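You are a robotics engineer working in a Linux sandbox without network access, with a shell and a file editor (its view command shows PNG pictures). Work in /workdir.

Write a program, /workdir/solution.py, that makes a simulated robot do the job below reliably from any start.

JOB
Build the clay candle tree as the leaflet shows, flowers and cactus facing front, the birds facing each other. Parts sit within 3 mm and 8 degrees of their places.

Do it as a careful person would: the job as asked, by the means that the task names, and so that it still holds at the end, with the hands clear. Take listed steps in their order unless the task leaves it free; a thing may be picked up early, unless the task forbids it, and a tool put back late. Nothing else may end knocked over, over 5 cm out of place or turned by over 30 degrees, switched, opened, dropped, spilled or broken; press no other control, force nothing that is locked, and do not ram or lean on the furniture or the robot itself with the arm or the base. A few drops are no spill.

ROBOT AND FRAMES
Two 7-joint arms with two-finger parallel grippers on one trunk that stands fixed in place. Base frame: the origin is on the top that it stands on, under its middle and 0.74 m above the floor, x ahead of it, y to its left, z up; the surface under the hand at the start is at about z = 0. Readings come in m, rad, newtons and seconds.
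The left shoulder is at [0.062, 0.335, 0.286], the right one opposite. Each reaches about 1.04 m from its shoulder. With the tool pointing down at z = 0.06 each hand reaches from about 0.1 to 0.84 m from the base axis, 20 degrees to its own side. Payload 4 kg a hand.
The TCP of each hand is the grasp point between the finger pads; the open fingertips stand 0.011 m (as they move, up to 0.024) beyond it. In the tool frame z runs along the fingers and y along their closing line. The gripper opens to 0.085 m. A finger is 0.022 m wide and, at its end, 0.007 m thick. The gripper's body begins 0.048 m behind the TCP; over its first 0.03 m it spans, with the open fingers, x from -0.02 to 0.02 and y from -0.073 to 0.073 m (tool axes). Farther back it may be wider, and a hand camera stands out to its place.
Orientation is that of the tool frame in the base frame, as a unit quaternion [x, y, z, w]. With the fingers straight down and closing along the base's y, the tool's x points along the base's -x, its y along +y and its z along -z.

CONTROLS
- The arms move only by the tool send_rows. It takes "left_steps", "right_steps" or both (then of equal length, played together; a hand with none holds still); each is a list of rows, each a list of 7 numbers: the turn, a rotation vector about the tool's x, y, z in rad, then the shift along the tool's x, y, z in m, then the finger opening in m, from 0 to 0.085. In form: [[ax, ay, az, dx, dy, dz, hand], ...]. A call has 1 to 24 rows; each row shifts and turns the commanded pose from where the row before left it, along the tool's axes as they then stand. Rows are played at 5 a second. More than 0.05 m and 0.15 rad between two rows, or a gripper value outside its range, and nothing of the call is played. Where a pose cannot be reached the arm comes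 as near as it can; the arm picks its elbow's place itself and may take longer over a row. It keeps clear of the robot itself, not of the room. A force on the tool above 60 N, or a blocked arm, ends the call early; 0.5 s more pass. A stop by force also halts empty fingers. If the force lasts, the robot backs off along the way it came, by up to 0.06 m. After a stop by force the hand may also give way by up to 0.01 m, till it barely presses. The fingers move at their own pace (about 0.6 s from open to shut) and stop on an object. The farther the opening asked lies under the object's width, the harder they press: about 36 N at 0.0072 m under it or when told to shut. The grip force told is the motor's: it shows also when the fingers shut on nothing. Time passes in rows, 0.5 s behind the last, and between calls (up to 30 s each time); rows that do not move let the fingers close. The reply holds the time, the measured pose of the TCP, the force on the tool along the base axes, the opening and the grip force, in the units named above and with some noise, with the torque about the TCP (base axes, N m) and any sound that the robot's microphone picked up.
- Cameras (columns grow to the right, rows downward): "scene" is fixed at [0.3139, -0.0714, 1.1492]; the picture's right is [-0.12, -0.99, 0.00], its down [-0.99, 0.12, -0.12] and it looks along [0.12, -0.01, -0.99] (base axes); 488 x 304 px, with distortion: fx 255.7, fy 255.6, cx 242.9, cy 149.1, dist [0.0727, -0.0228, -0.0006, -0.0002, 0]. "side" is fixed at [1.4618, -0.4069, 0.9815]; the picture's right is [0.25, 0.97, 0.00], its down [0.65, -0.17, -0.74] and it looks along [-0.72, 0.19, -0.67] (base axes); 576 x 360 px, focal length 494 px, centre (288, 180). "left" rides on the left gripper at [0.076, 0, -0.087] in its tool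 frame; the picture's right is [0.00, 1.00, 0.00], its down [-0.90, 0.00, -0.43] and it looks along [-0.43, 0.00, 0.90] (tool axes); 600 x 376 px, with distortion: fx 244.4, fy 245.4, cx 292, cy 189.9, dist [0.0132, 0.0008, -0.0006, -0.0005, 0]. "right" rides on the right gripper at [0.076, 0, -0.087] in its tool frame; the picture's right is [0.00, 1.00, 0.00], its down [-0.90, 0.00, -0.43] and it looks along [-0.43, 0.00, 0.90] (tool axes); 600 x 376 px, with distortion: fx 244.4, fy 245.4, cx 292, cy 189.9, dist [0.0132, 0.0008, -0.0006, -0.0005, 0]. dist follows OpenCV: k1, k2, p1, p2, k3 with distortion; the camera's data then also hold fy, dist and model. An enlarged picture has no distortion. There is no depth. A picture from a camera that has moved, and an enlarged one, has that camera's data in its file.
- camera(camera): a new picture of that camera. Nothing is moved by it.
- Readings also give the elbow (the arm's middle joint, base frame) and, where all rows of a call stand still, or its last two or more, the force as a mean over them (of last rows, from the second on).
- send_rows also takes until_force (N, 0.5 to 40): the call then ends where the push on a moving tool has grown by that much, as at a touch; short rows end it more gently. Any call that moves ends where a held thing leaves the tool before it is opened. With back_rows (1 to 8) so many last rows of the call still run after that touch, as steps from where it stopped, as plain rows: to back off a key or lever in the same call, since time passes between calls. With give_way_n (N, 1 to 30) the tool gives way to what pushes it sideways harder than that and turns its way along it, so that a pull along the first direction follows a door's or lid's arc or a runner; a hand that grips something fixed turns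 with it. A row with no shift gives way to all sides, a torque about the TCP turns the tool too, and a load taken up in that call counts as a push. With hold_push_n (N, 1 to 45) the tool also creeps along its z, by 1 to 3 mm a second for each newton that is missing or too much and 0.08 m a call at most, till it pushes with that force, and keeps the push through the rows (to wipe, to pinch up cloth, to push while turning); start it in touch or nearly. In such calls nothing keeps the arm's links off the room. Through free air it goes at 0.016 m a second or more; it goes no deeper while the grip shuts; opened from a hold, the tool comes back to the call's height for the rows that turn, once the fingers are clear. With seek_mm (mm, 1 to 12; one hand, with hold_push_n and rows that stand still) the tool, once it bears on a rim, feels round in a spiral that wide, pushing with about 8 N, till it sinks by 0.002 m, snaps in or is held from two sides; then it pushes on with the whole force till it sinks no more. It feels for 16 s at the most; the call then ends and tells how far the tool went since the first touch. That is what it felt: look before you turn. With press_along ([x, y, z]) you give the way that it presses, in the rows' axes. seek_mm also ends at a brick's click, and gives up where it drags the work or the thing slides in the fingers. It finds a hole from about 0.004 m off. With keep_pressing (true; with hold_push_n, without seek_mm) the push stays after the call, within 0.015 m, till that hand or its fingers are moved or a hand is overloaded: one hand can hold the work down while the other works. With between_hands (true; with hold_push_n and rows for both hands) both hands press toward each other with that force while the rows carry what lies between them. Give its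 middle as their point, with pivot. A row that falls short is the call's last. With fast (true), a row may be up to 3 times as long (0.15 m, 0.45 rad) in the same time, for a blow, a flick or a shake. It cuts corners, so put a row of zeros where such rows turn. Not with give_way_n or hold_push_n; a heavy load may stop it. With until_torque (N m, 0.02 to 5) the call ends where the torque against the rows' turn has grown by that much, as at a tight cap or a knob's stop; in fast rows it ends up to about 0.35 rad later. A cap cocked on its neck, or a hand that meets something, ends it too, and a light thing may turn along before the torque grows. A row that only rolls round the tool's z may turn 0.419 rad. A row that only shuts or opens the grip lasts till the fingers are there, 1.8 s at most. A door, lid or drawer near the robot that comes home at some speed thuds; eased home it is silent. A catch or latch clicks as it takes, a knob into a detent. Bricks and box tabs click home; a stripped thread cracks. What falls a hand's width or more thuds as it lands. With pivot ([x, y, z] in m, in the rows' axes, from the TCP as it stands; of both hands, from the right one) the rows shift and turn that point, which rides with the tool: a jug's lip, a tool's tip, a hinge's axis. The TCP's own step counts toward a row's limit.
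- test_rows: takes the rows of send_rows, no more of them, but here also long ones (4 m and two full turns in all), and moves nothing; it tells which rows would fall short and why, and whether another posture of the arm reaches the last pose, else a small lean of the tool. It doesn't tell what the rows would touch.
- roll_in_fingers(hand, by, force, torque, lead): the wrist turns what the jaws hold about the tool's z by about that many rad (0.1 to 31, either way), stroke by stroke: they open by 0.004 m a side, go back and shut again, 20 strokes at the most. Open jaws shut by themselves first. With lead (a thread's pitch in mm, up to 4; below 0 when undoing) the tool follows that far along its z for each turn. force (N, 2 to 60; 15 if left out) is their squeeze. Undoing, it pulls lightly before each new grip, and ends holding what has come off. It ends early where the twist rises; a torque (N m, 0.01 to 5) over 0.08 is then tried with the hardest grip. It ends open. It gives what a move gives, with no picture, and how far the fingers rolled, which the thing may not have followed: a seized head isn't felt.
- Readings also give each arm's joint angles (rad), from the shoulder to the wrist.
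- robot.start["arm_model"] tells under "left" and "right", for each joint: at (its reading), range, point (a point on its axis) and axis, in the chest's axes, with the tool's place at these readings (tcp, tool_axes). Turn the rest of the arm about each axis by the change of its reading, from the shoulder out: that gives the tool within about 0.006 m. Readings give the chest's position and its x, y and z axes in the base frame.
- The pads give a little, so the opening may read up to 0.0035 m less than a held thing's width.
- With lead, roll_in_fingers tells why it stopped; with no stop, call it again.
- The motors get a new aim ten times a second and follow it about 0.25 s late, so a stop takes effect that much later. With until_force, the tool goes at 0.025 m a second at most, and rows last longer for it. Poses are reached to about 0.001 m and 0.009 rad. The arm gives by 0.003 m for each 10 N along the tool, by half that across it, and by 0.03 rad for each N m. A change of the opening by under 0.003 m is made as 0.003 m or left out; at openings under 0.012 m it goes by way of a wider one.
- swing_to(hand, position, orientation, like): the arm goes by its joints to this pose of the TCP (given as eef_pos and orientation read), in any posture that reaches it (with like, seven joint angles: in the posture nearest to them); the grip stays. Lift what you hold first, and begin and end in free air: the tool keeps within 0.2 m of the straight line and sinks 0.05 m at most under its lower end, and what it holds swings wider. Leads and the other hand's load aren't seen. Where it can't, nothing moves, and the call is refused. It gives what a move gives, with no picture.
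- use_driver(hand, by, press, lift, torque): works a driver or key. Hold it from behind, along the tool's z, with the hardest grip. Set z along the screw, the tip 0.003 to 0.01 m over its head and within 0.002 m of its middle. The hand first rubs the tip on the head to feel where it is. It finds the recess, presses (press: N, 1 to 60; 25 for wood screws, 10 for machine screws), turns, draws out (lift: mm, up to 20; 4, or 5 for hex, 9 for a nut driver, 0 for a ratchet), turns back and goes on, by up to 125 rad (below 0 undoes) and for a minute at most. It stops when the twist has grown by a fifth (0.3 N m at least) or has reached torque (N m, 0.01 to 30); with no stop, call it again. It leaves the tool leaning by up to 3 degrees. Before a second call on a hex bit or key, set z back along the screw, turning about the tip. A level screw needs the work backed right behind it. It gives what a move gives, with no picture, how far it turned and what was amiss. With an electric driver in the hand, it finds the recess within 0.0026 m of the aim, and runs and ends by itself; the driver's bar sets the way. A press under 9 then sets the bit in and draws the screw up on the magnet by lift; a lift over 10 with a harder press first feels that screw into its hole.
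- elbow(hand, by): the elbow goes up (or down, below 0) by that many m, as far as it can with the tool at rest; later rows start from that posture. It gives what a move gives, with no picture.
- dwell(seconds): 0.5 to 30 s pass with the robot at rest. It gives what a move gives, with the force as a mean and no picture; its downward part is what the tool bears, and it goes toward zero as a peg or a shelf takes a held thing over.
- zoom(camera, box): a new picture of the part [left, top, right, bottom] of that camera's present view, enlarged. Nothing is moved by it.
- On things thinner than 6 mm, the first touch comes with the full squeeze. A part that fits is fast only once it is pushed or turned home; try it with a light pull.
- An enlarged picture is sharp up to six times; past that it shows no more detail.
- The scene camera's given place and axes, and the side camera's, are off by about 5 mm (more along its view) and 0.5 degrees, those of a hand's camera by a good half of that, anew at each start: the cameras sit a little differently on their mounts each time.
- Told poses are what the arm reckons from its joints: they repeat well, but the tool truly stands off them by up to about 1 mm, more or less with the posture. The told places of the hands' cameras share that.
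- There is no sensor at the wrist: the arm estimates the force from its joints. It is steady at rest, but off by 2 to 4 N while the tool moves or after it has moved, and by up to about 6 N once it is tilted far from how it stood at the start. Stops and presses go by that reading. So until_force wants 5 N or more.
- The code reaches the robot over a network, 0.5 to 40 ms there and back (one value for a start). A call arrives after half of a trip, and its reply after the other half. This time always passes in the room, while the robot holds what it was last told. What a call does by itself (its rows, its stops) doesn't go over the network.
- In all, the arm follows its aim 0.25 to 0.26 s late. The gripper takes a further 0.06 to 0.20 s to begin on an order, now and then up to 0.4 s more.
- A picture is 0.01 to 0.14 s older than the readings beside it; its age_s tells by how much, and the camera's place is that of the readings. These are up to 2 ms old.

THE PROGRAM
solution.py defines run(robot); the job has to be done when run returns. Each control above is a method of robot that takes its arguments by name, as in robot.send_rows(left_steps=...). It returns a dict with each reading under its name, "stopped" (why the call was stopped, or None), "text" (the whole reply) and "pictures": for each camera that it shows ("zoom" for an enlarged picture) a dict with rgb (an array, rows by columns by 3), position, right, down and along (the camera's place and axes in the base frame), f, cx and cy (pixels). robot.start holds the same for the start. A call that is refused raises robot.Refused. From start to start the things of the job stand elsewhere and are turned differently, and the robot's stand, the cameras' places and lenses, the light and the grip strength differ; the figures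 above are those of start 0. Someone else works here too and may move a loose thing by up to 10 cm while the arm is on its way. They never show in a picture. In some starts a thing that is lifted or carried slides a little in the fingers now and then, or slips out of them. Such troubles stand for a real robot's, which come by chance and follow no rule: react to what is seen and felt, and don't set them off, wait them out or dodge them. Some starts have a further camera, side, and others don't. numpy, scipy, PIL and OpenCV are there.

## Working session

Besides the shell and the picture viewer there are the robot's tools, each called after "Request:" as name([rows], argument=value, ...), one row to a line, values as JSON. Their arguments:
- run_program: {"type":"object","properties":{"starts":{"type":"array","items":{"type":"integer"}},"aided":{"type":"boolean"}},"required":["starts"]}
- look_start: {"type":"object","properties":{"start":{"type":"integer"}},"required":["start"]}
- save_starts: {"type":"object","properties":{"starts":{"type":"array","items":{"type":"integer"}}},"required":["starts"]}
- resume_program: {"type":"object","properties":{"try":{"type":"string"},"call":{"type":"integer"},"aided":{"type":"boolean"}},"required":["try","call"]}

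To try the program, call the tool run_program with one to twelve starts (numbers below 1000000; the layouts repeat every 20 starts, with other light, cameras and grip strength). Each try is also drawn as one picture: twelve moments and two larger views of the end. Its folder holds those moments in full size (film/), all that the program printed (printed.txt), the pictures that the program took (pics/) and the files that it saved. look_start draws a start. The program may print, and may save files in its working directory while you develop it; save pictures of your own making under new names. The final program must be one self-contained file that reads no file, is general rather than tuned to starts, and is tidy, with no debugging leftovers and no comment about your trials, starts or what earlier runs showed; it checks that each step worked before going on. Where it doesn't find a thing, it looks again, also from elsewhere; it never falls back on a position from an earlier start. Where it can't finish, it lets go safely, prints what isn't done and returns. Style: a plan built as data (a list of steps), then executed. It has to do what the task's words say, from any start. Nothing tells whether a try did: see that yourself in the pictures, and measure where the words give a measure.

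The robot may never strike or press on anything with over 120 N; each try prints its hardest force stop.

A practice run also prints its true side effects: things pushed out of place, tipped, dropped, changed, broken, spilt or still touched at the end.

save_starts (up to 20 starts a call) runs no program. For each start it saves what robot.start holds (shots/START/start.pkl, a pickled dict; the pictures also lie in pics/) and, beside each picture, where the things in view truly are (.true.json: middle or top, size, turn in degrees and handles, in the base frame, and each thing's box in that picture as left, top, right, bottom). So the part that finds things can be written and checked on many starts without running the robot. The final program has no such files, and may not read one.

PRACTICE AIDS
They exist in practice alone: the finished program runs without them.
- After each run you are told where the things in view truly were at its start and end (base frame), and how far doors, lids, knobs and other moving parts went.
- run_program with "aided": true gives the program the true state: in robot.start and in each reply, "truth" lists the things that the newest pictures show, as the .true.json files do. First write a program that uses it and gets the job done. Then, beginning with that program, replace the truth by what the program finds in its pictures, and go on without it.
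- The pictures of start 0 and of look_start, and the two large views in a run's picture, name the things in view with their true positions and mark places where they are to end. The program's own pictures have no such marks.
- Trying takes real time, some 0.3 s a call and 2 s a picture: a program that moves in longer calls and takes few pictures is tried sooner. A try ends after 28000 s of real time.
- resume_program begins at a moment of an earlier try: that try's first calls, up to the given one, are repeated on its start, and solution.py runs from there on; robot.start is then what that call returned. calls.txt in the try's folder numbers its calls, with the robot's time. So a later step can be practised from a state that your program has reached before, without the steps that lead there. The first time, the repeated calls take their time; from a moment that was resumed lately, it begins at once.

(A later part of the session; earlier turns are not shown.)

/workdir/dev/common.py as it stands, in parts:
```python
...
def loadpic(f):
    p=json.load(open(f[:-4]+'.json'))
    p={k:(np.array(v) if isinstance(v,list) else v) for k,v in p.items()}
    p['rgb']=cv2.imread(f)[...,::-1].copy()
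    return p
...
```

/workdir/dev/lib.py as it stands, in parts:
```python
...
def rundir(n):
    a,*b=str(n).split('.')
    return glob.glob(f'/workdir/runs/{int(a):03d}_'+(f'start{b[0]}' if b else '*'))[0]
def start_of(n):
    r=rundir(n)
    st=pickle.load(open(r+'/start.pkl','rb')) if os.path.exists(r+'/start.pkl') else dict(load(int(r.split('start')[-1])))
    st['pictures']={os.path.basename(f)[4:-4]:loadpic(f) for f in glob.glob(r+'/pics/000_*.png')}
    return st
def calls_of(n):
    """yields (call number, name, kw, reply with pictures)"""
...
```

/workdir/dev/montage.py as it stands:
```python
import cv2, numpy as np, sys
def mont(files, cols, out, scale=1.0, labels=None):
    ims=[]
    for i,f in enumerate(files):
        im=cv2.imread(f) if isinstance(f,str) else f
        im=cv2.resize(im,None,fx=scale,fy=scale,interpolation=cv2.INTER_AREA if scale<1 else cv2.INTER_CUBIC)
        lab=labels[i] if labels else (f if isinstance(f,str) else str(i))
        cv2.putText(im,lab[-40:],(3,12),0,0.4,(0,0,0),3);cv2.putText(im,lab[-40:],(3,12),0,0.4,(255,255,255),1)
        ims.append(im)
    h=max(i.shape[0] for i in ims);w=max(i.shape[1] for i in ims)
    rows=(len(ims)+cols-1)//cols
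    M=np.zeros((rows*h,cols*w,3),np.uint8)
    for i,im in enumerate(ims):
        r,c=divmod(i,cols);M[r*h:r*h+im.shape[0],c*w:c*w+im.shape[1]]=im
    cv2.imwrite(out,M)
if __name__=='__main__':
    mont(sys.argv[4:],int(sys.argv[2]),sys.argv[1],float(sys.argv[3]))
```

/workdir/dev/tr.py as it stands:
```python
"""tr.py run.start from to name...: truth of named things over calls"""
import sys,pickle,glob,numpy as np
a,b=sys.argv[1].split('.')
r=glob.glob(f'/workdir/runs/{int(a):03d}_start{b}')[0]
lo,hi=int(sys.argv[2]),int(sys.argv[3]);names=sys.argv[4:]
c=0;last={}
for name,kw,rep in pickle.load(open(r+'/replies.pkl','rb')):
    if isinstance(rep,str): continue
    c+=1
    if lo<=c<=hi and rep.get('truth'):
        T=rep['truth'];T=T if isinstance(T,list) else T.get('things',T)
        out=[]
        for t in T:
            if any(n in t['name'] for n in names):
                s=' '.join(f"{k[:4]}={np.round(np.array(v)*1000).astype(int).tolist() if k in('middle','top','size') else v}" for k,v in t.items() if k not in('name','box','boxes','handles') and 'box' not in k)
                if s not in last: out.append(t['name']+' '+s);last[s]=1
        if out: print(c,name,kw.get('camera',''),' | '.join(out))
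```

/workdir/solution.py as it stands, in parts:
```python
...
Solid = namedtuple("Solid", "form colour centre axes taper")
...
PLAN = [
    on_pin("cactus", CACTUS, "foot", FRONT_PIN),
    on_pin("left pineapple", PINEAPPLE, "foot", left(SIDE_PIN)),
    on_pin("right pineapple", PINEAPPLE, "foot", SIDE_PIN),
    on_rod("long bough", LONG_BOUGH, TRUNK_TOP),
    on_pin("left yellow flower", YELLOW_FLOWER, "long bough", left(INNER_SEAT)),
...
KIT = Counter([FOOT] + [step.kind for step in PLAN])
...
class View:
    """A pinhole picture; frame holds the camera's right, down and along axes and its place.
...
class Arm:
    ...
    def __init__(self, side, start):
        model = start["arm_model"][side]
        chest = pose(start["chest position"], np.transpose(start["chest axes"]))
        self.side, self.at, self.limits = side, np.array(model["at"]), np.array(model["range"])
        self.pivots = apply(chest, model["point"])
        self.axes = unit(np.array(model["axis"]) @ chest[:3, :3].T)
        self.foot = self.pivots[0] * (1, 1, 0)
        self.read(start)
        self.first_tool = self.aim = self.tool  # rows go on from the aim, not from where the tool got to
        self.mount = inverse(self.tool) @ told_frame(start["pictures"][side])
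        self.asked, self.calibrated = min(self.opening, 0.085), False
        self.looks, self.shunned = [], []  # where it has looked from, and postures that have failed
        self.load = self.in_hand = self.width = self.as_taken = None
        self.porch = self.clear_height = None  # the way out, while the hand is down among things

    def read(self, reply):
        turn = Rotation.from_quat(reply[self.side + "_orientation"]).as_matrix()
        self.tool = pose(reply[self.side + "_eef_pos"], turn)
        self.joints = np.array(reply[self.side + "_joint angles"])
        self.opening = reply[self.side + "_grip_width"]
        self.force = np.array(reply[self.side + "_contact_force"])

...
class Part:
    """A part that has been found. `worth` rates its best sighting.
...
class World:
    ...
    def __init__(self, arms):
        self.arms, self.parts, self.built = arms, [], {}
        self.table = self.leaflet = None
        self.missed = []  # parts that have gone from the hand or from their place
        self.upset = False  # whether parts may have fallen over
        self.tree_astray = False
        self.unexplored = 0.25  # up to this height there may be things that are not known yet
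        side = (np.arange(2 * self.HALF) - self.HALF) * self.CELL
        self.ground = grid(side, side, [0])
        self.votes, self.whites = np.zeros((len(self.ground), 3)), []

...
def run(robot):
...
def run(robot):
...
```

Request:
run_program(starts=[43,44,45,47,51,52,54,55,56,57,58,59], aided=true)

```text
start 43: the program ran to its end; ended at 754 s after 524 calls; force stops 0; side effects: none; picture: runs/016_start43/film.png
truly, at the start (base frame, m): clay tree foot middle [0.299, -0.182, 0.103], turned 133.0 degrees; long bough middle [0.46, -0.034, 0.028], turned 143.0 degrees; tall bead middle [0.425, -0.249, 0.021], turned -118.0 degrees; short bough middle [0.691, -0.216, 0.025], turned 146.0 degrees; short bead middle [0.225, 0.241, 0.011], turned 114.0 degrees; clay cactus middle [0.226, 0.156, 0.029], turned 121.0 degrees; clay pineapple middle [0.164, 0.215, 0.027], turned -162.0 degrees; clay pineapple middle [0.407, -0.114, 0.027], turned -56.0 degrees; yellow clay flower middle [0.627, -0.256, 0.025], turned -110.0 degrees; yellow clay flower middle [0.093, -0.026, 0.025], turned 138.0 degrees; pink clay flower middle [0.432, -0.383, 0.025], turned 164.0 degrees; pink clay flower middle [0.13, 0.028, 0.025], turned 135.0 degrees; clay bird middle [0.651, -0.349, 0.023], turned 143.0 degrees; clay bird middle [0.159, 0.092, 0.023], turned 136.0 degrees; candle cup middle [0.723, -0.438, 0.018], turned -25.0 degrees; candle cup middle [0.163, -0.056, 0.018], turned 50.0 degrees
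truly, at the end (base frame, m): clay tree foot middle [0.299, -0.182, 0.103], turned 133.0 degrees; long bough middle [0.298, -0.182, 0.104], turned 133.0 degrees; tall bead middle [0.298, -0.182, 0.123], turned -136.0 degrees; short bough middle [0.299, -0.182, 0.169], turned 133.0 degrees; short bead middle [0.299, -0.182, 0.181], turned 43.0 degrees; clay cactus middle [0.343, -0.14, 0.052], turned 131.0 degrees; clay pineapple middle [0.301, -0.121, 0.05], turned -164.0 degrees; clay pineapple middle [0.36, -0.185, 0.05], turned -71.0 degrees; yellow clay flower middle [0.337, -0.223, 0.122], turned -43.0 degrees; yellow clay flower middle [0.26, -0.141, 0.122], turned -42.0 degrees; pink clay flower middle [0.368, -0.257, 0.128], turned 133.0 degrees; pink clay flower middle [0.229, -0.107, 0.128], turned 133.0 degrees; clay bird middle [0.35, -0.237, 0.203], turned 133.0 degrees; clay bird middle [0.248, -0.127, 0.203], turned -47.0 degrees; candle cup middle [0.402, -0.293, 0.138], turned -12.0 degrees; candle cup middle [0.299, -0.182, 0.21], turned 38.0 degrees

start 44: the program ran to its end; ended at 782 s after 531 calls; force stops 0; side effects: none; picture: runs/016_start44/film.png
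truly, at the start (base frame, m): clay tree foot middle [0.336, -0.274, 0.103], turned 137.0 degrees; long bough middle [0.48, -0.108, 0.028], turned 131.0 degrees; tall bead middle [0.442, -0.197, 0.021], turned 163.0 degrees; short bough middle [0.694, -0.326, 0.025], turned 110.0 degrees; short bead middle [0.211, 0.116, 0.011], turned 112.0 degrees; clay cactus middle [0.287, 0.079, 0.029], turned -101.0 degrees; clay pineapple middle [0.347, 0.096, 0.027], turned -108.0 degrees; clay pineapple middle [0.014, 0.17, 0.027], turned -79.0 degrees; yellow clay flower middle [0.518, -0.299, 0.025], turned 143.0 degrees; yellow clay flower middle [0.152, -0.198, 0.025], turned 137.0 degrees; pink clay flower middle [0.521, -0.387, 0.025], turned 79.0 degrees; pink clay flower middle [0.181, -0.081, 0.025], turned 141.0 degrees; clay bird middle [0.649, -0.424, 0.023], turned 115.0 degrees; clay bird middle [0.172, 0.034, 0.023], turned 120.0 degrees; candle cup middle [0.619, -0.672, 0.018], turned -70.0 degrees; candle cup middle [0.317, -0.09, 0.018], turned 142.0 degrees
truly, at the end (base frame, m): clay tree foot middle [0.336, -0.274, 0.103], turned 137.0 degrees; long bough middle [0.335, -0.274, 0.104], turned 137.0 degrees; tall bead middle [0.335, -0.274, 0.123], turned 138.0 degrees; short bough middle [0.335, -0.274, 0.169], turned 137.0 degrees; short bead middle [0.336, -0.274, 0.181], turned 47.0 degrees; clay cactus middle [0.377, -0.23, 0.052], turned -42.0 degrees; clay pineapple middle [0.396, -0.271, 0.05], turned 163.0 degrees; clay pineapple middle [0.333, -0.214, 0.05], turned -57.0 degrees; yellow clay flower middle [0.376, -0.312, 0.122], turned 133.0 degrees; yellow clay flower middle [0.294, -0.236, 0.122], turned 136.0 degrees; pink clay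 flower middle [0.41, -0.344, 0.128], turned 138.0 degrees; pink clay flower middle [0.261, -0.204, 0.128], turned 136.0 degrees; clay bird middle [0.39, -0.326, 0.203], turned 137.0 degrees; clay bird middle [0.281, -0.222, 0.203], turned -44.0 degrees; candle cup middle [0.224, -0.17, 0.138], turned 10.0 degrees; candle cup middle [0.336, -0.274, 0.21], turned 113.0 degrees

start 45: the program ran to its end; ended at 820 s after 496 calls; force stops 0; side effects: tree cup2 is still touched; picture: runs/016_start45/film.png
truly, at the start (base frame, m): clay tree foot middle [0.185, -0.13, 0.103], turned 173.0 degrees; long bough middle [0.407, 0.073, 0.028], turned -31.0 degrees; tall bead middle [0.409, -0.279, 0.021], turned -69.0 degrees; short bough middle [0.674, -0.231, 0.025], turned -44.0 degrees; short bead middle [0.097, -0.002, 0.011], turned 125.0 degrees; clay cactus middle [0.226, 0.212, 0.029], turned 135.0 degrees; clay pineapple middle [-0.016, 0.25, 0.027], turned 113.0 degrees; clay pineapple middle [0.223, 0.301, 0.027], turned -110.0 degrees; yellow clay flower middle [0.499, -0.187, 0.025], turned 135.0 degrees; yellow clay flower middle [0.11, 0.088, 0.025], turned 135.0 degrees; pink clay flower middle [0.442, -0.244, 0.025], turned 135.0 degrees; pink clay flower middle [0.166, 0.145, 0.025], turned 135.0 degrees; clay bird middle [0.55, -0.26, 0.023], turned 1.0 degrees; clay bird middle [0.114, 0.197, 0.023], turned 135.0 degrees; candle cup middle [0.678, -0.347, 0.018], turned -80.0 degrees; candle cup middle [0.267, 0.253, 0.018], turned -94.0 degrees
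truly, at the end (base frame, m): clay tree foot middle [0.185, -0.13, 0.103], turned 173.0 degrees; long bough middle [0.185, -0.13, 0.104], turned -6.0 degrees; tall bead middle [0.186, -0.13, 0.123], turned -96.0 degrees; short bough middle [0.186, -0.13, 0.169], turned -7.0 degrees; short bead middle [0.185, -0.13, 0.181], turned 174.0 degrees; clay cactus middle [0.192, -0.07, 0.052], turned 173.0 degrees; clay pineapple middle [0.147, -0.082, 0.05], turned 106.0 degrees; clay pineapple middle [0.233, -0.093, 0.05], turned -103.0 degrees; yellow clay flower middle [0.241, -0.136, 0.122], turned 173.0 degrees; pink clay flower middle [0.287, -0.141, 0.128], turned 172.0 degrees; pink clay flower middle [0.084, -0.119, 0.128], turned 173.0 degrees; clay bird middle [0.26, -0.139, 0.203], turned 173.0 degrees; clay bird middle [0.111, -0.121, 0.203], turned -7.0 degrees; candle cup middle [0.035, -0.113, 0.138], turned 18.0 degrees; candle cup middle [0.185, -0.13, 0.21], turned -116.0 degrees; candle cup middle [0.335, -0.104, 0.074], turned 124.0 degrees

start 47: the program ran to its end; ended at 267 s after 164 calls; force stops 0; side effects: tree low is still touched; picture: runs/016_start47/film.png
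truly, at the start (base frame, m): clay tree foot middle [0.343, -0.217, 0.103], turned -41.0 degrees; long bough middle [0.475, -0.062, 0.028], turned 143.0 degrees; tall bead middle [0.199, -0.129, 0.021], turned -144.0 degrees; short bough middle [0.664, -0.251, 0.025], turned 132.0 degrees; short bead middle [0.134, -0.029, 0.011], turned 50.0 degrees; clay cactus middle [0.26, 0.116, 0.029], turned 110.0 degrees; clay pineapple middle [0.057, 0.067, 0.027], turned 60.0 degrees; clay pineapple middle [0.311, 0.072, 0.027], turned 117.0 degrees; yellow clay flower middle [0.538, -0.229, 0.025], turned 160.0 degrees; yellow clay flower middle [0.215, 0.017, 0.025], turned 117.0 degrees; pink clay flower middle [0.555, -0.323, 0.025], turned 102.0 degrees; pink clay flower middle [0.203, -0.042, 0.025], turned 123.0 degrees; clay bird middle [0.545, -0.414, 0.023], turned 155.0 degrees; clay bird middle [0.18, 0.127, 0.023], turned 69.0 degrees; candle cup middle [0.455, -0.351, 0.018], turned -70.0 degrees; candle cup middle [0.275, -0.087, 0.018], turned 67.0 degrees
truly, at the end (base frame, m): clay tree foot middle [0.343, -0.217, 0.103], turned -41.0 degrees; long bough middle [0.5, -0.031, 0.076], turned 147.0 degrees; tall bead middle [0.199, -0.129, 0.021], turned -144.0 degrees; short bough middle [0.664, -0.251, 0.025], turned 132.0 degrees; short bead middle [0.134, -0.029, 0.011], turned 50.0 degrees; clay cactus middle [0.303, -0.263, 0.052], turned -41.0 degrees; clay pineapple middle [0.348, -0.278, 0.05], turned 8.0 degrees; clay pineapple middle [0.282, -0.221, 0.05], turned 150.0 degrees; yellow clay flower middle [0.538, -0.229, 0.025], turned 160.0 degrees; yellow clay flower middle [0.215, 0.017, 0.025], turned 117.0 degrees; pink clay flower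 middle [0.555, -0.323, 0.025], turned 102.0 degrees; pink clay flower middle [0.203, -0.042, 0.025], turned 123.0 degrees; clay bird middle [0.545, -0.414, 0.023], turned 155.0 degrees; clay bird middle [0.18, 0.127, 0.023], turned 69.0 degrees; candle cup middle [0.455, -0.351, 0.018], turned -70.0 degrees; candle cup middle [0.275, -0.087, 0.018], turned 67.0 degrees

start 51: the program ran to its end; ended at 801 s after 524 calls; force stops 0; side effects: none; picture: runs/016_start51/film.png
truly, at the start (base frame, m): clay tree foot middle [0.234, -0.147, 0.103], turned -180.0 degrees; long bough middle [0.416, -0.233, 0.028], turned 80.0 degrees; tall bead middle [0.22, -0.283, 0.021], turned 173.0 degrees; short bough middle [0.431, -0.512, 0.025], turned 93.0 degrees; short bead middle [0.06, -0.111, 0.011], turned -174.0 degrees; clay cactus middle [0.394, 0.001, 0.029], turned 109.0 degrees; clay pineapple middle [0.346, 0.216, 0.027], turned 62.0 degrees; clay pineapple middle [0.375, 0.268, 0.027], turned 120.0 degrees; yellow clay flower middle [0.329, -0.407, 0.025], turned 21.0 degrees; yellow clay flower middle [0.201, -0.025, 0.025], turned 142.0 degrees; pink clay flower middle [0.29, -0.513, 0.025], turned 99.0 degrees; pink clay flower middle [0.284, 0.021, 0.025], turned -14.0 degrees; clay bird middle [0.325, -0.592, 0.023], turned 82.0 degrees; clay bird middle [0.222, 0.041, 0.023], turned 96.0 degrees; candle cup middle [0.193, -0.414, 0.018], turned 162.0 degrees; candle cup middle [0.374, 0.067, 0.018], turned 29.0 degrees
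truly, at the end (base frame, m): clay tree foot middle [0.234, -0.147, 0.103], turned -180.0 degrees; long bough middle [0.234, -0.146, 0.104], turned 1.0 degrees; tall bead middle [0.233, -0.147, 0.123], turned -180.0 degrees; short bough middle [0.233, -0.147, 0.169], turned -179.0 degrees; short bead middle [0.234, -0.147, 0.181], turned -180.0 degrees; clay cactus middle [0.233, -0.086, 0.052], turned 180.0 degrees; clay pineapple middle [0.276, -0.103, 0.05], turned 33.0 degrees; clay pineapple middle [0.19, -0.104, 0.05], turned -29.0 degrees; yellow clay flower middle [0.29, -0.146, 0.122], turned 2.0 degrees; yellow clay flower middle [0.178, -0.146, 0.122], turned -179.0 degrees; pink clay flower middle [0.336, -0.146, 0.128], turned -179.0 degrees; pink clay flower middle [0.132, -0.147, 0.128], turned 1.0 degrees; clay bird middle [0.308, -0.146, 0.203], turned -179.0 degrees; clay bird middle [0.158, -0.148, 0.203], turned 0.0 degrees; candle cup middle [0.082, -0.148, 0.138], turned 117.0 degrees; candle cup middle [0.234, -0.147, 0.21], turned 30.0 degrees

start 52: the program ran to its end; ended at 975 s after 577 calls; force stops 0; side effects: none; picture: runs/016_start52/film.png
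truly, at the start (base frame, m): clay tree foot middle [0.261, -0.289, 0.103], turned 156.0 degrees; long bough middle [-0.052, -0.38, 0.028], turned -96.0 degrees; tall bead middle [0.264, -0.018, 0.021], turned -160.0 degrees; short bough middle [-0.016, 0.184, 0.025], turned -108.0 degrees; short bead middle [0.022, -0.617, 0.011], turned -112.0 degrees; clay cactus middle [0.017, -0.506, 0.029], turned -70.0 degrees; clay pineapple middle [-0.003, -0.698, 0.027], turned 62.0 degrees; clay pineapple middle [0.281, -0.551, 0.027], turned -159.0 degrees; yellow clay flower middle [0.022, -0.144, 0.025], turned 141.0 degrees; yellow clay flower middle [0.208, -0.502, 0.025], turned -123.0 degrees; pink clay flower middle [0.136, -0.027, 0.025], turned -117.0 degrees; clay bird middle [0.121, 0.086, 0.023], turned -89.0 degrees; clay bird middle [0.184, -0.565, 0.023], turned 91.0 degrees; candle cup middle [0.247, 0.198, 0.018], turned -153.0 degrees; candle cup middle [0.044, -0.231, 0.018], turned 164.0 degrees; candle cup middle [0.178, 0.068, 0.018], turned -83.0 degrees
truly, at the end (base frame, m): clay tree foot middle [0.261, -0.289, 0.103], turned 156.0 degrees; long bough middle [0.261, -0.289, 0.104], turned -24.0 degrees; tall bead middle [0.261, -0.289, 0.123], turned -115.0 degrees; short bough middle [0.261, -0.289, 0.169], turned 156.0 degrees; short bead middle [0.261, -0.29, 0.181], turned -114.0 degrees; clay cactus middle [0.286, -0.234, 0.052], turned -26.0 degrees; clay pineapple middle [0.239, -0.233, 0.05], turned 173.0 degrees; clay pineapple middle [0.318, -0.267, 0.05], turned -169.0 degrees; yellow clay flower middle [0.21, -0.267, 0.122], turned 157.0 degrees; yellow clay flower middle [0.312, -0.311, 0.122], turned -25.0 degrees; pink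 clay flower middle [0.168, -0.248, 0.128], turned -25.0 degrees; pink clay flower middle [0.354, -0.33, 0.128], turned -24.0 degrees; clay bird middle [0.329, -0.32, 0.203], turned 155.0 degrees; clay bird middle [0.192, -0.259, 0.203], turned -24.0 degrees; candle cup middle [0.4, -0.35, 0.138], turned 124.0 degrees; candle cup middle [0.261, -0.289, 0.21], turned -146.0 degrees

start 54: the program ran to its end; ended at 151 s after 98 calls; force stops 0; side effects: none; picture: runs/016_start54/film.png
truly, at the start (base frame, m): clay tree foot middle [0.333, -0.139, 0.103], turned -50.0 degrees; long bough middle [0.431, 0.041, 0.028], turned 138.0 degrees; tall bead middle [0.463, -0.347, 0.021], turned 100.0 degrees; short bough middle [0.656, -0.317, 0.025], turned -132.0 degrees; short bead middle [0.096, -0.003, 0.011], turned -5.0 degrees; clay cactus middle [0.193, 0.05, 0.029], turned -161.0 degrees; clay pineapple middle [0.23, 0.124, 0.027], turned 34.0 degrees; clay pineapple middle [-0.114, 0.269, 0.027], turned -36.0 degrees; yellow clay flower middle [0.458, -0.193, 0.025], turned -17.0 degrees; yellow clay flower middle [0.275, 0.087, 0.025], turned 156.0 degrees; pink clay flower middle [0.425, -0.286, 0.025], turned 143.0 degrees; pink clay flower middle [0.103, 0.111, 0.025], turned 151.0 degrees; clay bird middle [0.606, -0.226, 0.023], turned 147.0 degrees; clay bird middle [0.075, 0.189, 0.023], turned -97.0 degrees; candle cup middle [0.129, -0.205, 0.018], turned 48.0 degrees; candle cup middle [-0.083, 0.073, 0.018], turned 0.0 degrees
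truly, at the end (base frame, m): clay tree foot middle [0.333, -0.139, 0.103], turned -50.0 degrees; long bough middle [0.431, 0.041, 0.028], turned 138.0 degrees; tall bead middle [0.463, -0.347, 0.021], turned 100.0 degrees; short bough middle [0.656, -0.317, 0.025], turned -132.0 degrees; short bead middle [0.096, -0.003, 0.011], turned -5.0 degrees; clay cactus middle [0.286, -0.177, 0.052], turned 130.0 degrees; clay pineapple middle [0.272, -0.133, 0.05], turned 60.0 degrees; clay pineapple middle [-0.114, 0.269, 0.027], turned -36.0 degrees; yellow clay flower middle [0.458, -0.193, 0.025], turned -17.0 degrees; yellow clay flower middle [0.275, 0.087, 0.025], turned 156.0 degrees; pink clay flower middle [0.425, -0.286, 0.025], turned 143.0 degrees; pink clay flower middle [0.103, 0.111, 0.025], turned 151.0 degrees; clay bird middle [0.606, -0.226, 0.023], turned 147.0 degrees; clay bird middle [0.075, 0.189, 0.023], turned -97.0 degrees; candle cup middle [0.129, -0.205, 0.018], turned 48.0 degrees; candle cup middle [-0.083, 0.073, 0.018], turned 0.0 degrees

start 55: the program ran to its end; ended at 814 s after 509 calls; force stops 0; side effects: none; picture: runs/016_start55/film.png
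truly, at the start (base frame, m): clay tree foot middle [0.217, -0.137, 0.103], turned 35.0 degrees; long bough middle [0.401, -0.001, 0.028], turned -35.0 degrees; tall bead middle [0.706, -0.365, 0.021], turned -25.0 degrees; short bough middle [0.354, -0.328, 0.025], turned -40.0 degrees; short bead middle [0.276, 0.0, 0.011], turned 21.0 degrees; clay cactus middle [0.168, 0.135, 0.029], turned 157.0 degrees; clay pineapple middle [0.162, 0.298, 0.027], turned -19.0 degrees; clay pineapple middle [0.186, 0.195, 0.027], turned -38.0 degrees; yellow clay flower middle [0.532, -0.159, 0.025], turned 116.0 degrees; yellow clay flower middle [0.105, -0.033, 0.025], turned 20.0 degrees; pink clay flower middle [0.469, -0.186, 0.025], turned 166.0 degrees; pink clay flower middle [0.185, 0.06, 0.025], turned -106.0 degrees; clay bird middle [0.501, -0.368, 0.023], turned 149.0 degrees; clay bird middle [0.061, 0.109, 0.023], turned 98.0 degrees; candle cup middle [0.649, -0.324, 0.018], turned -137.0 degrees; candle cup middle [0.039, -0.105, 0.018], turned -3.0 degrees
truly, at the end (base frame, m): clay tree foot middle [0.217, -0.137, 0.103], turned 35.0 degrees; long bough middle [0.217, -0.137, 0.104], turned 35.0 degrees; tall bead middle [0.217, -0.137, 0.123], turned -54.0 degrees; short bough middle [0.217, -0.136, 0.169], turned 35.0 degrees; short bead middle [0.217, -0.136, 0.181], turned 35.0 degrees; clay cactus middle [0.252, -0.187, 0.052], turned -143.0 degrees; clay pineapple middle [0.277, -0.148, 0.05], turned 48.0 degrees; clay pineapple middle [0.206, -0.197, 0.05], turned -20.0 degrees; yellow clay flower middle [0.263, -0.105, 0.122], turned 34.0 degrees; yellow clay flower middle [0.171, -0.169, 0.122], turned 35.0 degrees; pink clay flower middle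 [0.301, -0.079, 0.128], turned -145.0 degrees; pink clay flower middle [0.133, -0.195, 0.128], turned -145.0 degrees; clay bird middle [0.279, -0.094, 0.203], turned -146.0 degrees; clay bird middle [0.155, -0.179, 0.203], turned 34.0 degrees; candle cup middle [0.342, -0.051, 0.138], turned -88.0 degrees; candle cup middle [0.217, -0.137, 0.21], turned 17.0 degrees

start 56: the program ran to its end; ended at 684 s after 499 calls; force stops 0; side effects: none; picture: runs/016_start56/film.png
truly, at the start (base frame, m): clay tree foot middle [0.374, -0.201, 0.103], turned -128.0 degrees; long bough middle [0.469, -0.036, 0.028], turned 136.0 degrees; tall bead middle [0.496, -0.458, 0.021], turned 166.0 degrees; short bough middle [0.671, -0.263, 0.025], turned 142.0 degrees; short bead middle [0.518, -0.004, 0.011], turned -52.0 degrees; clay cactus middle [0.143, 0.104, 0.029], turned 113.0 degrees; clay pineapple middle [0.116, 0.215, 0.027], turned 57.0 degrees; clay pineapple middle [0.424, -0.076, 0.027], turned 22.0 degrees; yellow clay flower middle [0.449, -0.326, 0.025], turned 134.0 degrees; yellow clay flower middle [0.216, 0.023, 0.025], turned 63.0 degrees; pink clay flower middle [0.51, -0.246, 0.025], turned 145.0 degrees; pink clay flower middle [0.313, 0.019, 0.025], turned 111.0 degrees; clay bird middle [0.539, -0.392, 0.023], turned 25.0 degrees; clay bird middle [0.153, -0.034, 0.023], turned 109.0 degrees; candle cup middle [0.387, -0.403, 0.018], turned -6.0 degrees; candle cup middle [0.233, -0.082, 0.018], turned 179.0 degrees
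truly, at the end (base frame, m): clay tree foot middle [0.374, -0.201, 0.103], turned -128.0 degrees; long bough middle [0.374, -0.201, 0.104], turned 51.0 degrees; tall bead middle [0.374, -0.202, 0.123], turned -127.0 degrees; short bough middle [0.374, -0.201, 0.169], turned -128.0 degrees; short bead middle [0.374, -0.202, 0.181], turned -38.0 degrees; clay cactus middle [0.326, -0.164, 0.052], turned 54.0 degrees; clay pineapple middle [0.314, -0.209, 0.05], turned -72.0 degrees; clay pineapple middle [0.367, -0.141, 0.05], turned 15.0 degrees; yellow clay flower middle [0.409, -0.157, 0.122], turned 51.0 degrees; yellow clay flower middle [0.339, -0.245, 0.122], turned 50.0 degrees; pink clay flower middle [0.437, -0.122, 0.128], turned 50.0 degrees; pink clay flower middle [0.31, -0.281, 0.128], turned 51.0 degrees; clay bird middle [0.327, -0.261, 0.203], turned 52.0 degrees; clay bird middle [0.42, -0.143, 0.203], turned -128.0 degrees; candle cup middle [0.278, -0.32, 0.138], turned -1.0 degrees; candle cup middle [0.374, -0.201, 0.21], turned -130.0 degrees

start 57: the program ran to its end; ended at 784 s after 546 calls; force stops 0; side effects: none; picture: runs/016_start57/film.png
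truly, at the start (base frame, m): clay tree foot middle [0.32, -0.22, 0.103], turned 135.0 degrees; long bough middle [0.476, -0.062, 0.028], turned -65.0 degrees; tall bead middle [0.668, -0.425, 0.021], turned -83.0 degrees; short bough middle [0.707, -0.301, 0.025], turned -31.0 degrees; short bead middle [0.296, -0.065, 0.011], turned 27.0 degrees; clay cactus middle [0.288, 0.078, 0.029], turned -47.0 degrees; clay pineapple middle [-0.027, 0.12, 0.027], turned -44.0 degrees; clay pineapple middle [0.179, 0.294, 0.027], turned -40.0 degrees; yellow clay flower middle [0.539, -0.278, 0.025], turned 88.0 degrees; yellow clay flower middle [0.12, -0.042, 0.025], turned 158.0 degrees; pink clay flower middle [0.471, -0.251, 0.025], turned 115.0 degrees; pink clay flower middle [0.225, 0.046, 0.025], turned 135.0 degrees; clay bird middle [0.633, -0.353, 0.023], turned 126.0 degrees; clay bird middle [0.137, 0.125, 0.023], turned 14.0 degrees; candle cup middle [0.428, -0.289, 0.018], turned -138.0 degrees; candle cup middle [0.174, -0.161, 0.018], turned -94.0 degrees
truly, at the end (base frame, m): clay tree foot middle [0.319, -0.22, 0.103], turned 134.0 degrees; long bough middle [0.319, -0.22, 0.104], turned -46.0 degrees; tall bead middle [0.319, -0.22, 0.123], turned -47.0 degrees; short bough middle [0.319, -0.22, 0.169], turned -46.0 degrees; short bead middle [0.319, -0.22, 0.181], turned 44.0 degrees; clay cactus middle [0.363, -0.178, 0.052], turned -47.0 degrees; clay pineapple middle [0.38, -0.222, 0.05], turned 135.0 degrees; clay pineapple middle [0.321, -0.159, 0.05], turned -11.0 degrees; yellow clay flower middle [0.358, -0.261, 0.122], turned 134.0 degrees; yellow clay flower middle [0.281, -0.18, 0.122], turned 131.0 degrees; pink clay flower middle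 [0.389, -0.294, 0.128], turned 133.0 degrees; pink clay flower middle [0.249, -0.146, 0.128], turned 133.0 degrees; clay bird middle [0.371, -0.274, 0.203], turned 134.0 degrees; clay bird middle [0.267, -0.166, 0.203], turned -46.0 degrees; candle cup middle [0.215, -0.109, 0.138], turned -109.0 degrees; candle cup middle [0.319, -0.22, 0.21], turned -81.0 degrees

start 58: the program ran to its end; ended at 895 s after 556 calls; force stops 0; side effects: none; picture: runs/016_start58/film.png
truly, at the start (base frame, m): clay tree foot middle [0.246, -0.258, 0.103], turned -83.0 degrees; long bough middle [0.43, -0.255, 0.028], turned 90.0 degrees; tall bead middle [0.242, -0.397, 0.021], turned -50.0 degrees; short bough middle [0.281, -0.77, 0.025], turned 86.0 degrees; short bead middle [0.352, -0.419, 0.011], turned 135.0 degrees; clay cactus middle [0.379, -0.016, 0.029], turned 98.0 degrees; clay pineapple middle [0.415, 0.097, 0.027], turned -100.0 degrees; clay pineapple middle [0.245, 0.038, 0.027], turned 85.0 degrees; yellow clay flower middle [0.315, -0.487, 0.025], turned 97.0 degrees; yellow clay flower middle [0.149, 0.032, 0.025], turned 81.0 degrees; pink clay flower middle [0.164, -0.385, 0.025], turned 86.0 degrees; pink clay flower middle [0.301, -0.083, 0.025], turned 107.0 degrees; clay bird middle [0.332, -0.54, 0.023], turned 9.0 degrees; clay bird middle [0.329, 0.079, 0.023], turned 63.0 degrees; candle cup middle [0.147, -0.454, 0.018], turned -158.0 degrees; candle cup middle [0.165, -0.063, 0.018], turned -141.0 degrees
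truly, at the end (base frame, m): clay tree foot middle [0.246, -0.258, 0.103], turned -83.0 degrees; long bough middle [0.246, -0.258, 0.104], turned 97.0 degrees; tall bead middle [0.246, -0.259, 0.123], turned -83.0 degrees; short bough middle [0.246, -0.258, 0.169], turned 96.0 degrees; short bead middle [0.246, -0.259, 0.181], turned -173.0 degrees; clay cactus middle [0.186, -0.265, 0.052], turned -85.0 degrees; clay pineapple middle [0.208, -0.307, 0.05], turned -166.0 degrees; clay pineapple middle [0.198, -0.221, 0.05], turned 91.0 degrees; yellow clay flower middle [0.252, -0.314, 0.122], turned 96.0 degrees; yellow clay flower middle [0.239, -0.203, 0.122], turned 97.0 degrees; pink clay flower middle [0.258, -0.36, 0.128], turned 94.0 degrees; pink clay flower middle [0.234, -0.157, 0.128], turned 94.0 degrees; clay bird middle [0.254, -0.333, 0.203], turned 97.0 degrees; clay bird middle [0.238, -0.184, 0.203], turned -84.0 degrees; candle cup middle [0.263, -0.409, 0.138], turned 164.0 degrees; candle cup middle [0.246, -0.258, 0.21], turned -179.0 degrees

start 59: the program ran to its end; ended at 888 s after 538 calls; force stops 0; side effects: none; picture: runs/016_start59/film.png
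truly, at the start (base frame, m): clay tree foot middle [0.222, -0.132, 0.103], turned -129.0 degrees; long bough middle [0.441, 0.049, 0.028], turned 136.0 degrees; tall bead middle [0.368, -0.25, 0.021], turned 8.0 degrees; short bough middle [0.641, -0.197, 0.025], turned 177.0 degrees; short bead middle [0.34, 0.005, 0.011], turned -8.0 degrees; clay cactus middle [0.256, 0.163, 0.029], turned 131.0 degrees; clay pineapple middle [0.128, 0.241, 0.027], turned -23.0 degrees; clay pineapple middle [0.061, 0.088, 0.027], turned 35.0 degrees; yellow clay flower middle [0.521, -0.11, 0.025], turned 171.0 degrees; yellow clay flower middle [0.086, -0.058, 0.025], turned -167.0 degrees; pink clay flower middle [0.41, -0.127, 0.025], turned 125.0 degrees; pink clay flower middle [0.29, 0.193, 0.025], turned 117.0 degrees; clay bird middle [0.52, -0.28, 0.023], turned 130.0 degrees; clay bird middle [0.111, 0.19, 0.023], turned -55.0 degrees; candle cup middle [0.601, -0.338, 0.018], turned -135.0 degrees; candle cup middle [0.149, 0.024, 0.018], turned -167.0 degrees
truly, at the end (base frame, m): clay tree foot middle [0.222, -0.132, 0.103], turned -129.0 degrees; long bough middle [0.222, -0.132, 0.104], turned 50.0 degrees; tall bead middle [0.222, -0.132, 0.123], turned -41.0 degrees; short bough middle [0.222, -0.132, 0.169], turned -129.0 degrees; short bead middle [0.223, -0.132, 0.181], turned -39.0 degrees; clay cactus middle [0.175, -0.093, 0.052], turned 50.0 degrees; clay pineapple middle [0.162, -0.138, 0.05], turned 103.0 degrees; clay pineapple middle [0.216, -0.071, 0.05], turned 26.0 degrees; yellow clay flower middle [0.186, -0.175, 0.122], turned -130.0 degrees; yellow clay flower middle [0.258, -0.088, 0.122], turned -128.0 degrees; pink clay flower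 middle [0.157, -0.21, 0.128], turned -130.0 degrees; pink clay flower middle [0.287, -0.053, 0.128], turned 50.0 degrees; clay bird middle [0.175, -0.19, 0.203], turned 51.0 degrees; clay bird middle [0.27, -0.074, 0.203], turned -129.0 degrees; candle cup middle [0.318, -0.015, 0.138], turned -84.0 degrees; candle cup middle [0.222, -0.132, 0.21], turned 169.0 degrees
```

```bash
cd /workdir; python3 dev/sum.py 16 | cut -c1-1100
```

```text
== 43: placed 19; 524  754.2 END cpu 185 | 0:N second grip for bird | 158:N review left yellow flower | 214:N miss pink_flower[433,-374]0.60 | 214:the pink flower is not where it was (right pink flower) | 286:E short bead [225,241,11] -> [228,182,11] yaw 114.0 111.0 tilt 0 | 287:N miss short_bead[225,241]0.60 | 287:the short bead is not where it was (short bead) | 288:E short bead [228,182,11] -> [229,167,11] yaw 111.0 111.0 tilt 0 | 317:N put_down bird 1 | 504:N review 19 | 523:N adjust left yellow flower | 523:there is no way to take the yellow flower (right candle) | 523:N adjust left yellow flower | 523:there is no way to take the yellow flower (right candle)
== 44: placed 19; 531  782.5 END cpu 233 | 0:N second grip for cactus | 52:N put_down cactus 1 | 527:N review 19
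== 45: placed 15; 496  820.3 END cpu 286 | 0:N second grip for cactus | 52:N put_down cactus 1 | 234:N put_down pink flower 1 | 404:STOP the held thing left the tool | 404:N miss cup[400,-150]0.60 | 404:the part slipped out (top cup) | 404:N review 13 | 424:the fingers did not get hold of the cup (top cup) x2 | 437:N miss cup[338,-101]0.60 | 437:the cup is not where it was (top cup) | 496:N put_down cup 1 | 496:there is no place for the cup (right cup) | 496:N put_down cup 0 | 496:there is no place for the cup (right cup) | 496:N put_down cup 0 | 496:there is no place for the cup (right cup) | 496:N put_down cup 0 | 496:there is no place for the cup (right cup) | 496:N put_down cup 0 | 496:there is no place for the cup (right cup) | 496:N put_down cup 0 | 496:there is no place for the cup (right cup) | 496:N put_down cup 0 | 496:there is no place for the cup (right cup) | 496:N put_down cup 0 | 496:there is no place for the cup (right cup) | 496:N put_down cup 0 | 496:there is no place for the cup (right cup)
== 47: placed 3; 164  266.9 END cpu 132 | 0:N second grip for yellow flower | 127:STOP the held thing left the tool | 127:N miss long_bough[449,-94]0.60 | 127:the part slipped out (long bough) | 127:N review 3 | 164:N put_down long bough 1 | 164:there is no place for the long bough (long bough) | 164:N put_down long bough 0 | 164:there is no place for the long bough (long bough) | 164:N put_down long bough 0 | 164:there is no place for the long bough (long bough) | 164:N put_down long bough 0 | 164:there is no place for the long bough (long bough) | 164:N put_down long bough 0 | 164:there is no place for the long bough (long bough) | 164:N put_down long bough 0 | 164:there is no place for the long bough (long bough) | 164:N put_down long bough 0 | 164:there is no place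 for the long bough (long bough) | 164:N put_down long bough 0 | 164:there is no place for the long bough (long bough) | 164:N put_down long bough 0 | 164:there is no place for the long bough (long bough)
== 51: placed 19; 524  801.0 END cpu 277 | 0:N second grip for | 389:there is no free way (left cup) | 389:N put_down cup 0 | 516:N review 19
== 52: placed 19; 577  975.2 END cpu 320 | 0:N second grip for | 41:N make_room pink_flower[94,-408]0.60 0 | 52:N put_down pink flower 0 | 427:there is no free way (top cup) | 427:N put_down cup 0 | 574:N review 19
== 54: placed 2; 98  150.6 END cpu 643 | 0:N second grip for bird | 7:E candle cup [-83,73,18] -> [607,-462,18] yaw 0.0 78.0 tilt 0 | 16:E candle cup [607,-462,18] -> [-83,73,18] yaw 78.0 0.0 tilt 0 | 24:E candle cup [-83,73,18] -> [607,-462,18] yaw 0.0 78.0 tilt 0 | 33:E candle cup [607,-462,18] -> [-83,73,18] yaw 78.0 0.0 tilt 0 | 39:E candle cup [-83,73,18] -> [607,-462,18] yaw 0.0 78.0 tilt 0 | 44:E candle cup [607,-462,18] -> [-83,73,18] yaw 78.0 0.0 tilt 0 | 98:there is no free way (right pineapple) x7
== 55: placed 19; 509  814.2 END cpu 276 | 0:N second grip for yellow flower | 91:there is no free way (right pineapple) | 151:N put_down yellow flower 1 | 506:N review 19
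== 56: placed 19; 499  684.0 END cpu 169 | 0:N second grip for | 489:N review 19
== 57: placed 19; 546  784.0 END cpu 218 | 0:N second grip for bird | 88:N make_room cup[424,-280]0.60 0 | 97:N put_down cup 0 | touch(long bough) x3 | 281:E short bough [707,-301,25] -> [658,-316,25] yaw -31.0 -33.0 tilt 0 | 283:there is no way to take the short bough (short bough) | 283:N make_room short_bough[659,-316]0.60 1 | 292:N put_down bird 0 | 536:N review 19
== 58: placed 19; 555  894.7 END cpu 359 | 0:N second grip for | 49:N make_room tall_bead[244,-395]0.60 0 | 59:N put_down tall bead 0 | 125:R swing_to it found no way there; nothing moved | 131:the hand cannot get there (right pineapple) | 131:N put_down pineapple 0 | 132:there is no free way (right pineapple) | 132:N put_down pineapple 0 | 132:there is no free way (right pineapple) | 132:N put_down pineapple 0 | touch(short bough) | 444:E pink flower [259,-360,128] -> [258,-361,124] yaw 95.0 95.0 tilt 2 | 444:E pink flower [233,-158,128] -> [234,-159,132] yaw 94.0 94.0 tilt 2 | touch(left cup) | 445:E pink flower [258,-361,124] -> [258,-359,128] yaw 95.0 95.0 tilt 0 | 445:E pink flower [234,-159,132] -> [234,-157,128] yaw 94.0 94.0 tilt 0 | 549:N review 19
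== 59: placed 19; 538  887.8 END cpu 303 | 0:N second grip for bird | 49:N put_down cactus 1 | touch(long bough) | 225:there is no free way (right pink flower) | 254:E tall bead [368,-250,21] -> [346,-270,21] yaw 8.0 7.0 tilt 0 | 255:E tall bead [346,-270,21] -> [349,-276,21] yaw 7.0 -6.0 tilt 0 | 257:the fingers did not get hold of the tall bead (tall bead) | 260:N miss tall_bead[369,-249]0.60 | 260:the tall bead is not where it was (tall bead) | 340:N put_down bird 1 | 531:N review 19 | 534:there is no free way (right candle) | 534:N review left pineapple
```

```bash
cd /workdir; cp solution.py /tmp/sol16.py; cat > dev/state.py <<'E'

def _dump_state(body):
    w = body.world
    parts = list(w.parts) + [p for p in w.missed if p not in w.parts]
    def num(p): return None if p is None else parts.index(p) if p in parts else None
    def view(v): return (v.frame, v.focal, v.centre, v.size, v.rgb.astype(np.uint8), v.grey, [tuple(s) for s in v.robot])
    arms = []
    for a in body.arms:
        d = dict(a.__dict__); d["load"] = num(a.load)
        d["as_taken"] = a.as_taken and a.load and (view(a.as_taken[0]), *a.as_taken[1:])
        arms.append(d)
    return dict(parts=[(p.kind.name, p.pose, p.worth, num(p.base), p.step and p.step.name, p.state) for p in parts], n=len(w.parts),
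                built={k: num(p) for k, p in w.built.items()}, missed=[num(p) for p in w.missed], arms=arms,
                world={k: getattr(w, k) for k in ("table", "leaflet", "upset", "tree_astray", "unexplored")},
                lenses={k: (v.frame, v.focal, v.centre, v.size, v.grey) for k, v in body.lenses.items()})


def _load_state(body, s):
    kinds, steps, w = {k.name: k for k in KIT}, {t.name: t for t in PLAN}, body.world
    parts = [Part(kinds[k], f, worth) for k, f, worth, *_ in s["parts"]]
    for p, (_, _, _, base, step, state) in zip(parts, s["parts"]):
        p.base, p.step, p.state = None if base is None else parts[base], steps.get(step), state
    w.parts, w.built, w.missed = parts[:s["n"]], {k: parts[n] for k, n in s["built"].items()}, [parts[n] for n in s["missed"]]
    w.__dict__.update(s["world"])
    for a, d in zip(body.arms, s["arms"]):
        a.__dict__.update(d)
        a.shunned, a.looks = list(a.shunned), list(a.looks)
        a.load = None if d["load"] is None else parts[d["load"]]
        if d["as_taken"]:
            (fr, fo, c, sz, rgb, g, rob), *rest = d["as_taken"]
            a.as_taken = (View(fr, fo, c, sz, rgb.astype(np.float32), g, [Solid(*q) for q in rob]), *rest)
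    for k, (fr, fo, c, sz, g) in s["lenses"].items():
        body.lenses[k] = View(fr, fo, c, sz, None, g)
E
cat > dev/replay.py <<'E'
"""replay.py solution run.start : reruns a recorded try offline and dumps the state at each setback"""
import sys,os,pickle,glob
sys.path.insert(0,'/workdir/dev')
import lib
src=open(sys.argv[1]).read()+open('/workdir/dev/state.py').read()
n=sys.argv[2];R=lib.rundir(n);os.makedirs('/tmp/rp'+n,exist_ok=True);os.chdir('/tmp/rp'+n);open('log.txt','w').close()
G={};exec(compile(src,'sol','exec'),G);G['_overlay']=lambda *a:None
class Done(BaseException): pass
class Robot:
    class Refused(Exception): pass
    def __init__(s): s.start=lib.start_of(n);s.it=lib.calls_of(n)
    def __getattr__(s,name):
        def call(**kw):
            try: c,nm,k,rep=next(s.it)
            except StopIteration: raise Done
            if nm!=name: print('diverged',c,nm,name);raise Done
            if isinstance(rep,str): raise s.Refused(rep)
            if 'file' in rep: rep['pictures']={'zoom' if name=='zoom' else kw['camera']:lib.loadpic(rep['file'])}
            return rep
        return call
B={}
G['_wrap'](G['Body'],'__init__',lambda s,*a:B.update(b=s))
old=G['Setback'].__init__
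def sb(self,*a):
    f=f"{R}/state_{G['_ST']['n']}.pkl"
    if not os.path.exists(f): pickle.dump(G['_dump_state'](B['b']),open(f,'wb'))
    old(self,*a)
G['Setback'].__init__=sb
try: G['_run'](G['_Proxy'](Robot()))
except Done: pass
print(n,G['_ST']['n'],sorted(os.path.basename(f) for f in glob.glob(R+'/state_*')))
E
cd dev; (OMP_NUM_THREADS=1 timeout 570 ../py replay.py /tmp/sol16.py 16.47 2>&1 | tail -2 & OMP_NUM_THREADS=1 timeout 570 ../py replay.py /tmp/sol16.py 16.45 2>&1 | tail -2; wait)
```

```text
not done: long bough, left yellow flower, right yellow flower, left pink flower, right pink flower, tall bead, short bough, short bead, left bird, right bird, top cup, left cup, right cup, top candle, left candle, right candle
16.47 164 ['state_127.pkl', 'state_164.pkl']
not done: right cup, top candle, left candle, right candle
16.45 496 ['state_404.pkl', 'state_424.pkl', 'state_432.pkl', 'state_437.pkl', 'state_496.pkl']
```

```bash
cd /workdir; sed -n '/ 126 /,/no place/p' runs/016_start47/log.txt | cut -c1-170 | head -60;  ./py dev/tr.py 16.47 126 170 "long bough" | cut -c1-160 | head -20
```

```text
 126  203.4   straight r 77.8 err [-0.,-0.2,0.4] [0.1,0.2,-0.] F [-2.,0.4,-2.3] 
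 127  205.8 STOPPED swing_to stopped (right hand): the held thing left the tool; the commanded pose is now the measured one
 127  205.8 NOTE miss long_bough[449,-94]0.60
 127  205.8 SETBACK the part slipped out
 127  205.8 NOTE review 3
 128  211.4   swing r [-0.76,0.3,0.,2.07,-0.45,1.26,-0.57] off 0.02 [310.,-388.,211.]
 129  211.4   fit foot 1 agree 0.80 moved [-0.3,-0.4,0.2][0.,0.,-0.1] at [342.8,-217.3,0.2] yaw -41.2 lean 0.0
 130  211.4   fit cactus 1 agree 0.95 moved [0.3,-0.1,0.3][-0.1,-0.2,0.] at [302.8,-263.5,23.5] yaw -41.6 lean 0.2
 130  211.4   judge cactus 0 [0.3,-0.1,0.3][-0.1,-0.2,-0.4] sway 0.0 true [0.2,0.4,-2.2] yaw 0.6 tilt 0
 131  211.4   fit pineapple 1 agree 0.86 moved [0.2,-0.1,0.1][-0.7,0.2,0.] at [282.3,-221.4,23.3] yaw 33.5 lean 0.7
 131  211.4   judge left pineapple 0 [0.2,-0.1,0.1][-0.7,0.2,0.] sway 0.0 true [-0.2,0.1,-0.2] tilt 0
 132  211.4   fit pineapple 1 agree 0.94 moved [0.4,0.4,0.1][-0.2,0.,0.] at [347.4,-278.3,23.3] yaw -55.9 lean 0.2
 132  211.4   judge right pineapple 0 [0.4,0.4,0.1][-0.2,0.,0.] sway 0.0 true [0.5,0.2,-0.1] tilt 0
 133  215.5   swing r [0.06,0.34,0.,1.5,-0.26,1.36,-1.31] off 0.03 [483.,-223.,299.]
 137  220.9   swing r [0.14,0.73,0.,1.14,-0.27,1.24,-1.63] off 0.04 [635.,-167.,205.]
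 141  228.3   swing r [0.2,0.05,0.,1.4,0.,1.7,-1.61] off 0.02 [383.,-263.,435.]
 142  231.1   swing l [2.01,-0.3,0.,1.55,0.,1.85,-2.65] off 0.12 [-21.,162.,477.]
 143  234.8   swing l [0.7,0.2,0.,1.73,-0.11,0.97,-2.75] off 0.03 [387.,16.,288.]
 147  234.8   notice +candle[682,-376]0.60
 148  241.3   swing l [0.54,0.15,0.,2.14,-0.22,0.63,-2.47] off 0.04 [356.,107.,196.]
 151  248.1   swing l [0.6,0.78,0.,0.79,-0.24,1.69,-1.14] off 0.01 [492.,-56.,288.]
 152  248.1   notice +long_bough[483,-53]0.31L +cup[601,-504]0.44L
 155  248.1 STEP long bough cpu 84
 155  248.1   grip l 0.038 -> 0.0383 drift [0.,0.,0.][0.,0.,0.]
 156  258.3   swing l [0.68,0.82,0.,1.35,-0.,0.97,-1.69] off 0.01 [500.,-26.,88.]
 157  259.3   grip l 0.05 -> 0.0505 drift [0.,0.,0.][-0.1,-0.1,-0.]
 159  259.3   fit long bough 1 agree 0.90 moved [1.9,-0.4,-0.1][0.9,1.4,2.9] at [485.7,-55.1,19.2] yaw -32.7 lean 89.2
 159  259.3   grip l 0.05 -> 0.0505 drift [0.,0.,0.][0.,0.,0.]
 160  261.2   straight l 3.8 err [0.1,0.,-0.3] [0.,-0.,-0.2] F [-0.5,-0.1,-0.6] 
 161  264.1   straight l 57.5 err [-0.7,-0.1,-0.2] [0.,-0.,-0.2] F [-0.4,-0.1,0.5] {'until_force': 8}
 162  265.5   grip l 0 -> 0.0375 drift [0.1,0.5,-0.1][0.,0.,0.]
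 163  265.5   fit long bough 1 agree 0.91 moved [-0.,-0.2,0.2][-0.3,0.,0.1] at [485.8,-54.9,19.4] yaw -32.7 lean 89.5
 164  266.9   straight l 57.9 err [-0.2,0.,-0.3] [0.1,-0.1,-0.2] F [-0.5,0.1,-3.3] 
 164  266.9 NOTE put_down long bough 1
 164  266.9 SETBACK there is no place for the long bough
126 send_rows  long bough cent=[0.475, -0.062, 0.107] size=[326, 38, 57] yaw=143.0 tilt=0 foot=[0.078, 0.135]
127 swing_to  long bough cent=[0.5, -0.032, 0.019] size=[326, 38, 57] yaw=147.0 tilt=90 foot=[-0.008, 0.046]
128 swing_to  long bough cent=[0.5, -0.032, 0.019] size=[326, 38, 57] yaw=147.0 tilt=90 foot=[-0.009, 0.047]
164 send_rows  long bough cent=[0.5, -0.031, 0.076] size=[326, 38, 57] yaw=147.0 tilt=90 foot=[0.049, 0.104]
```

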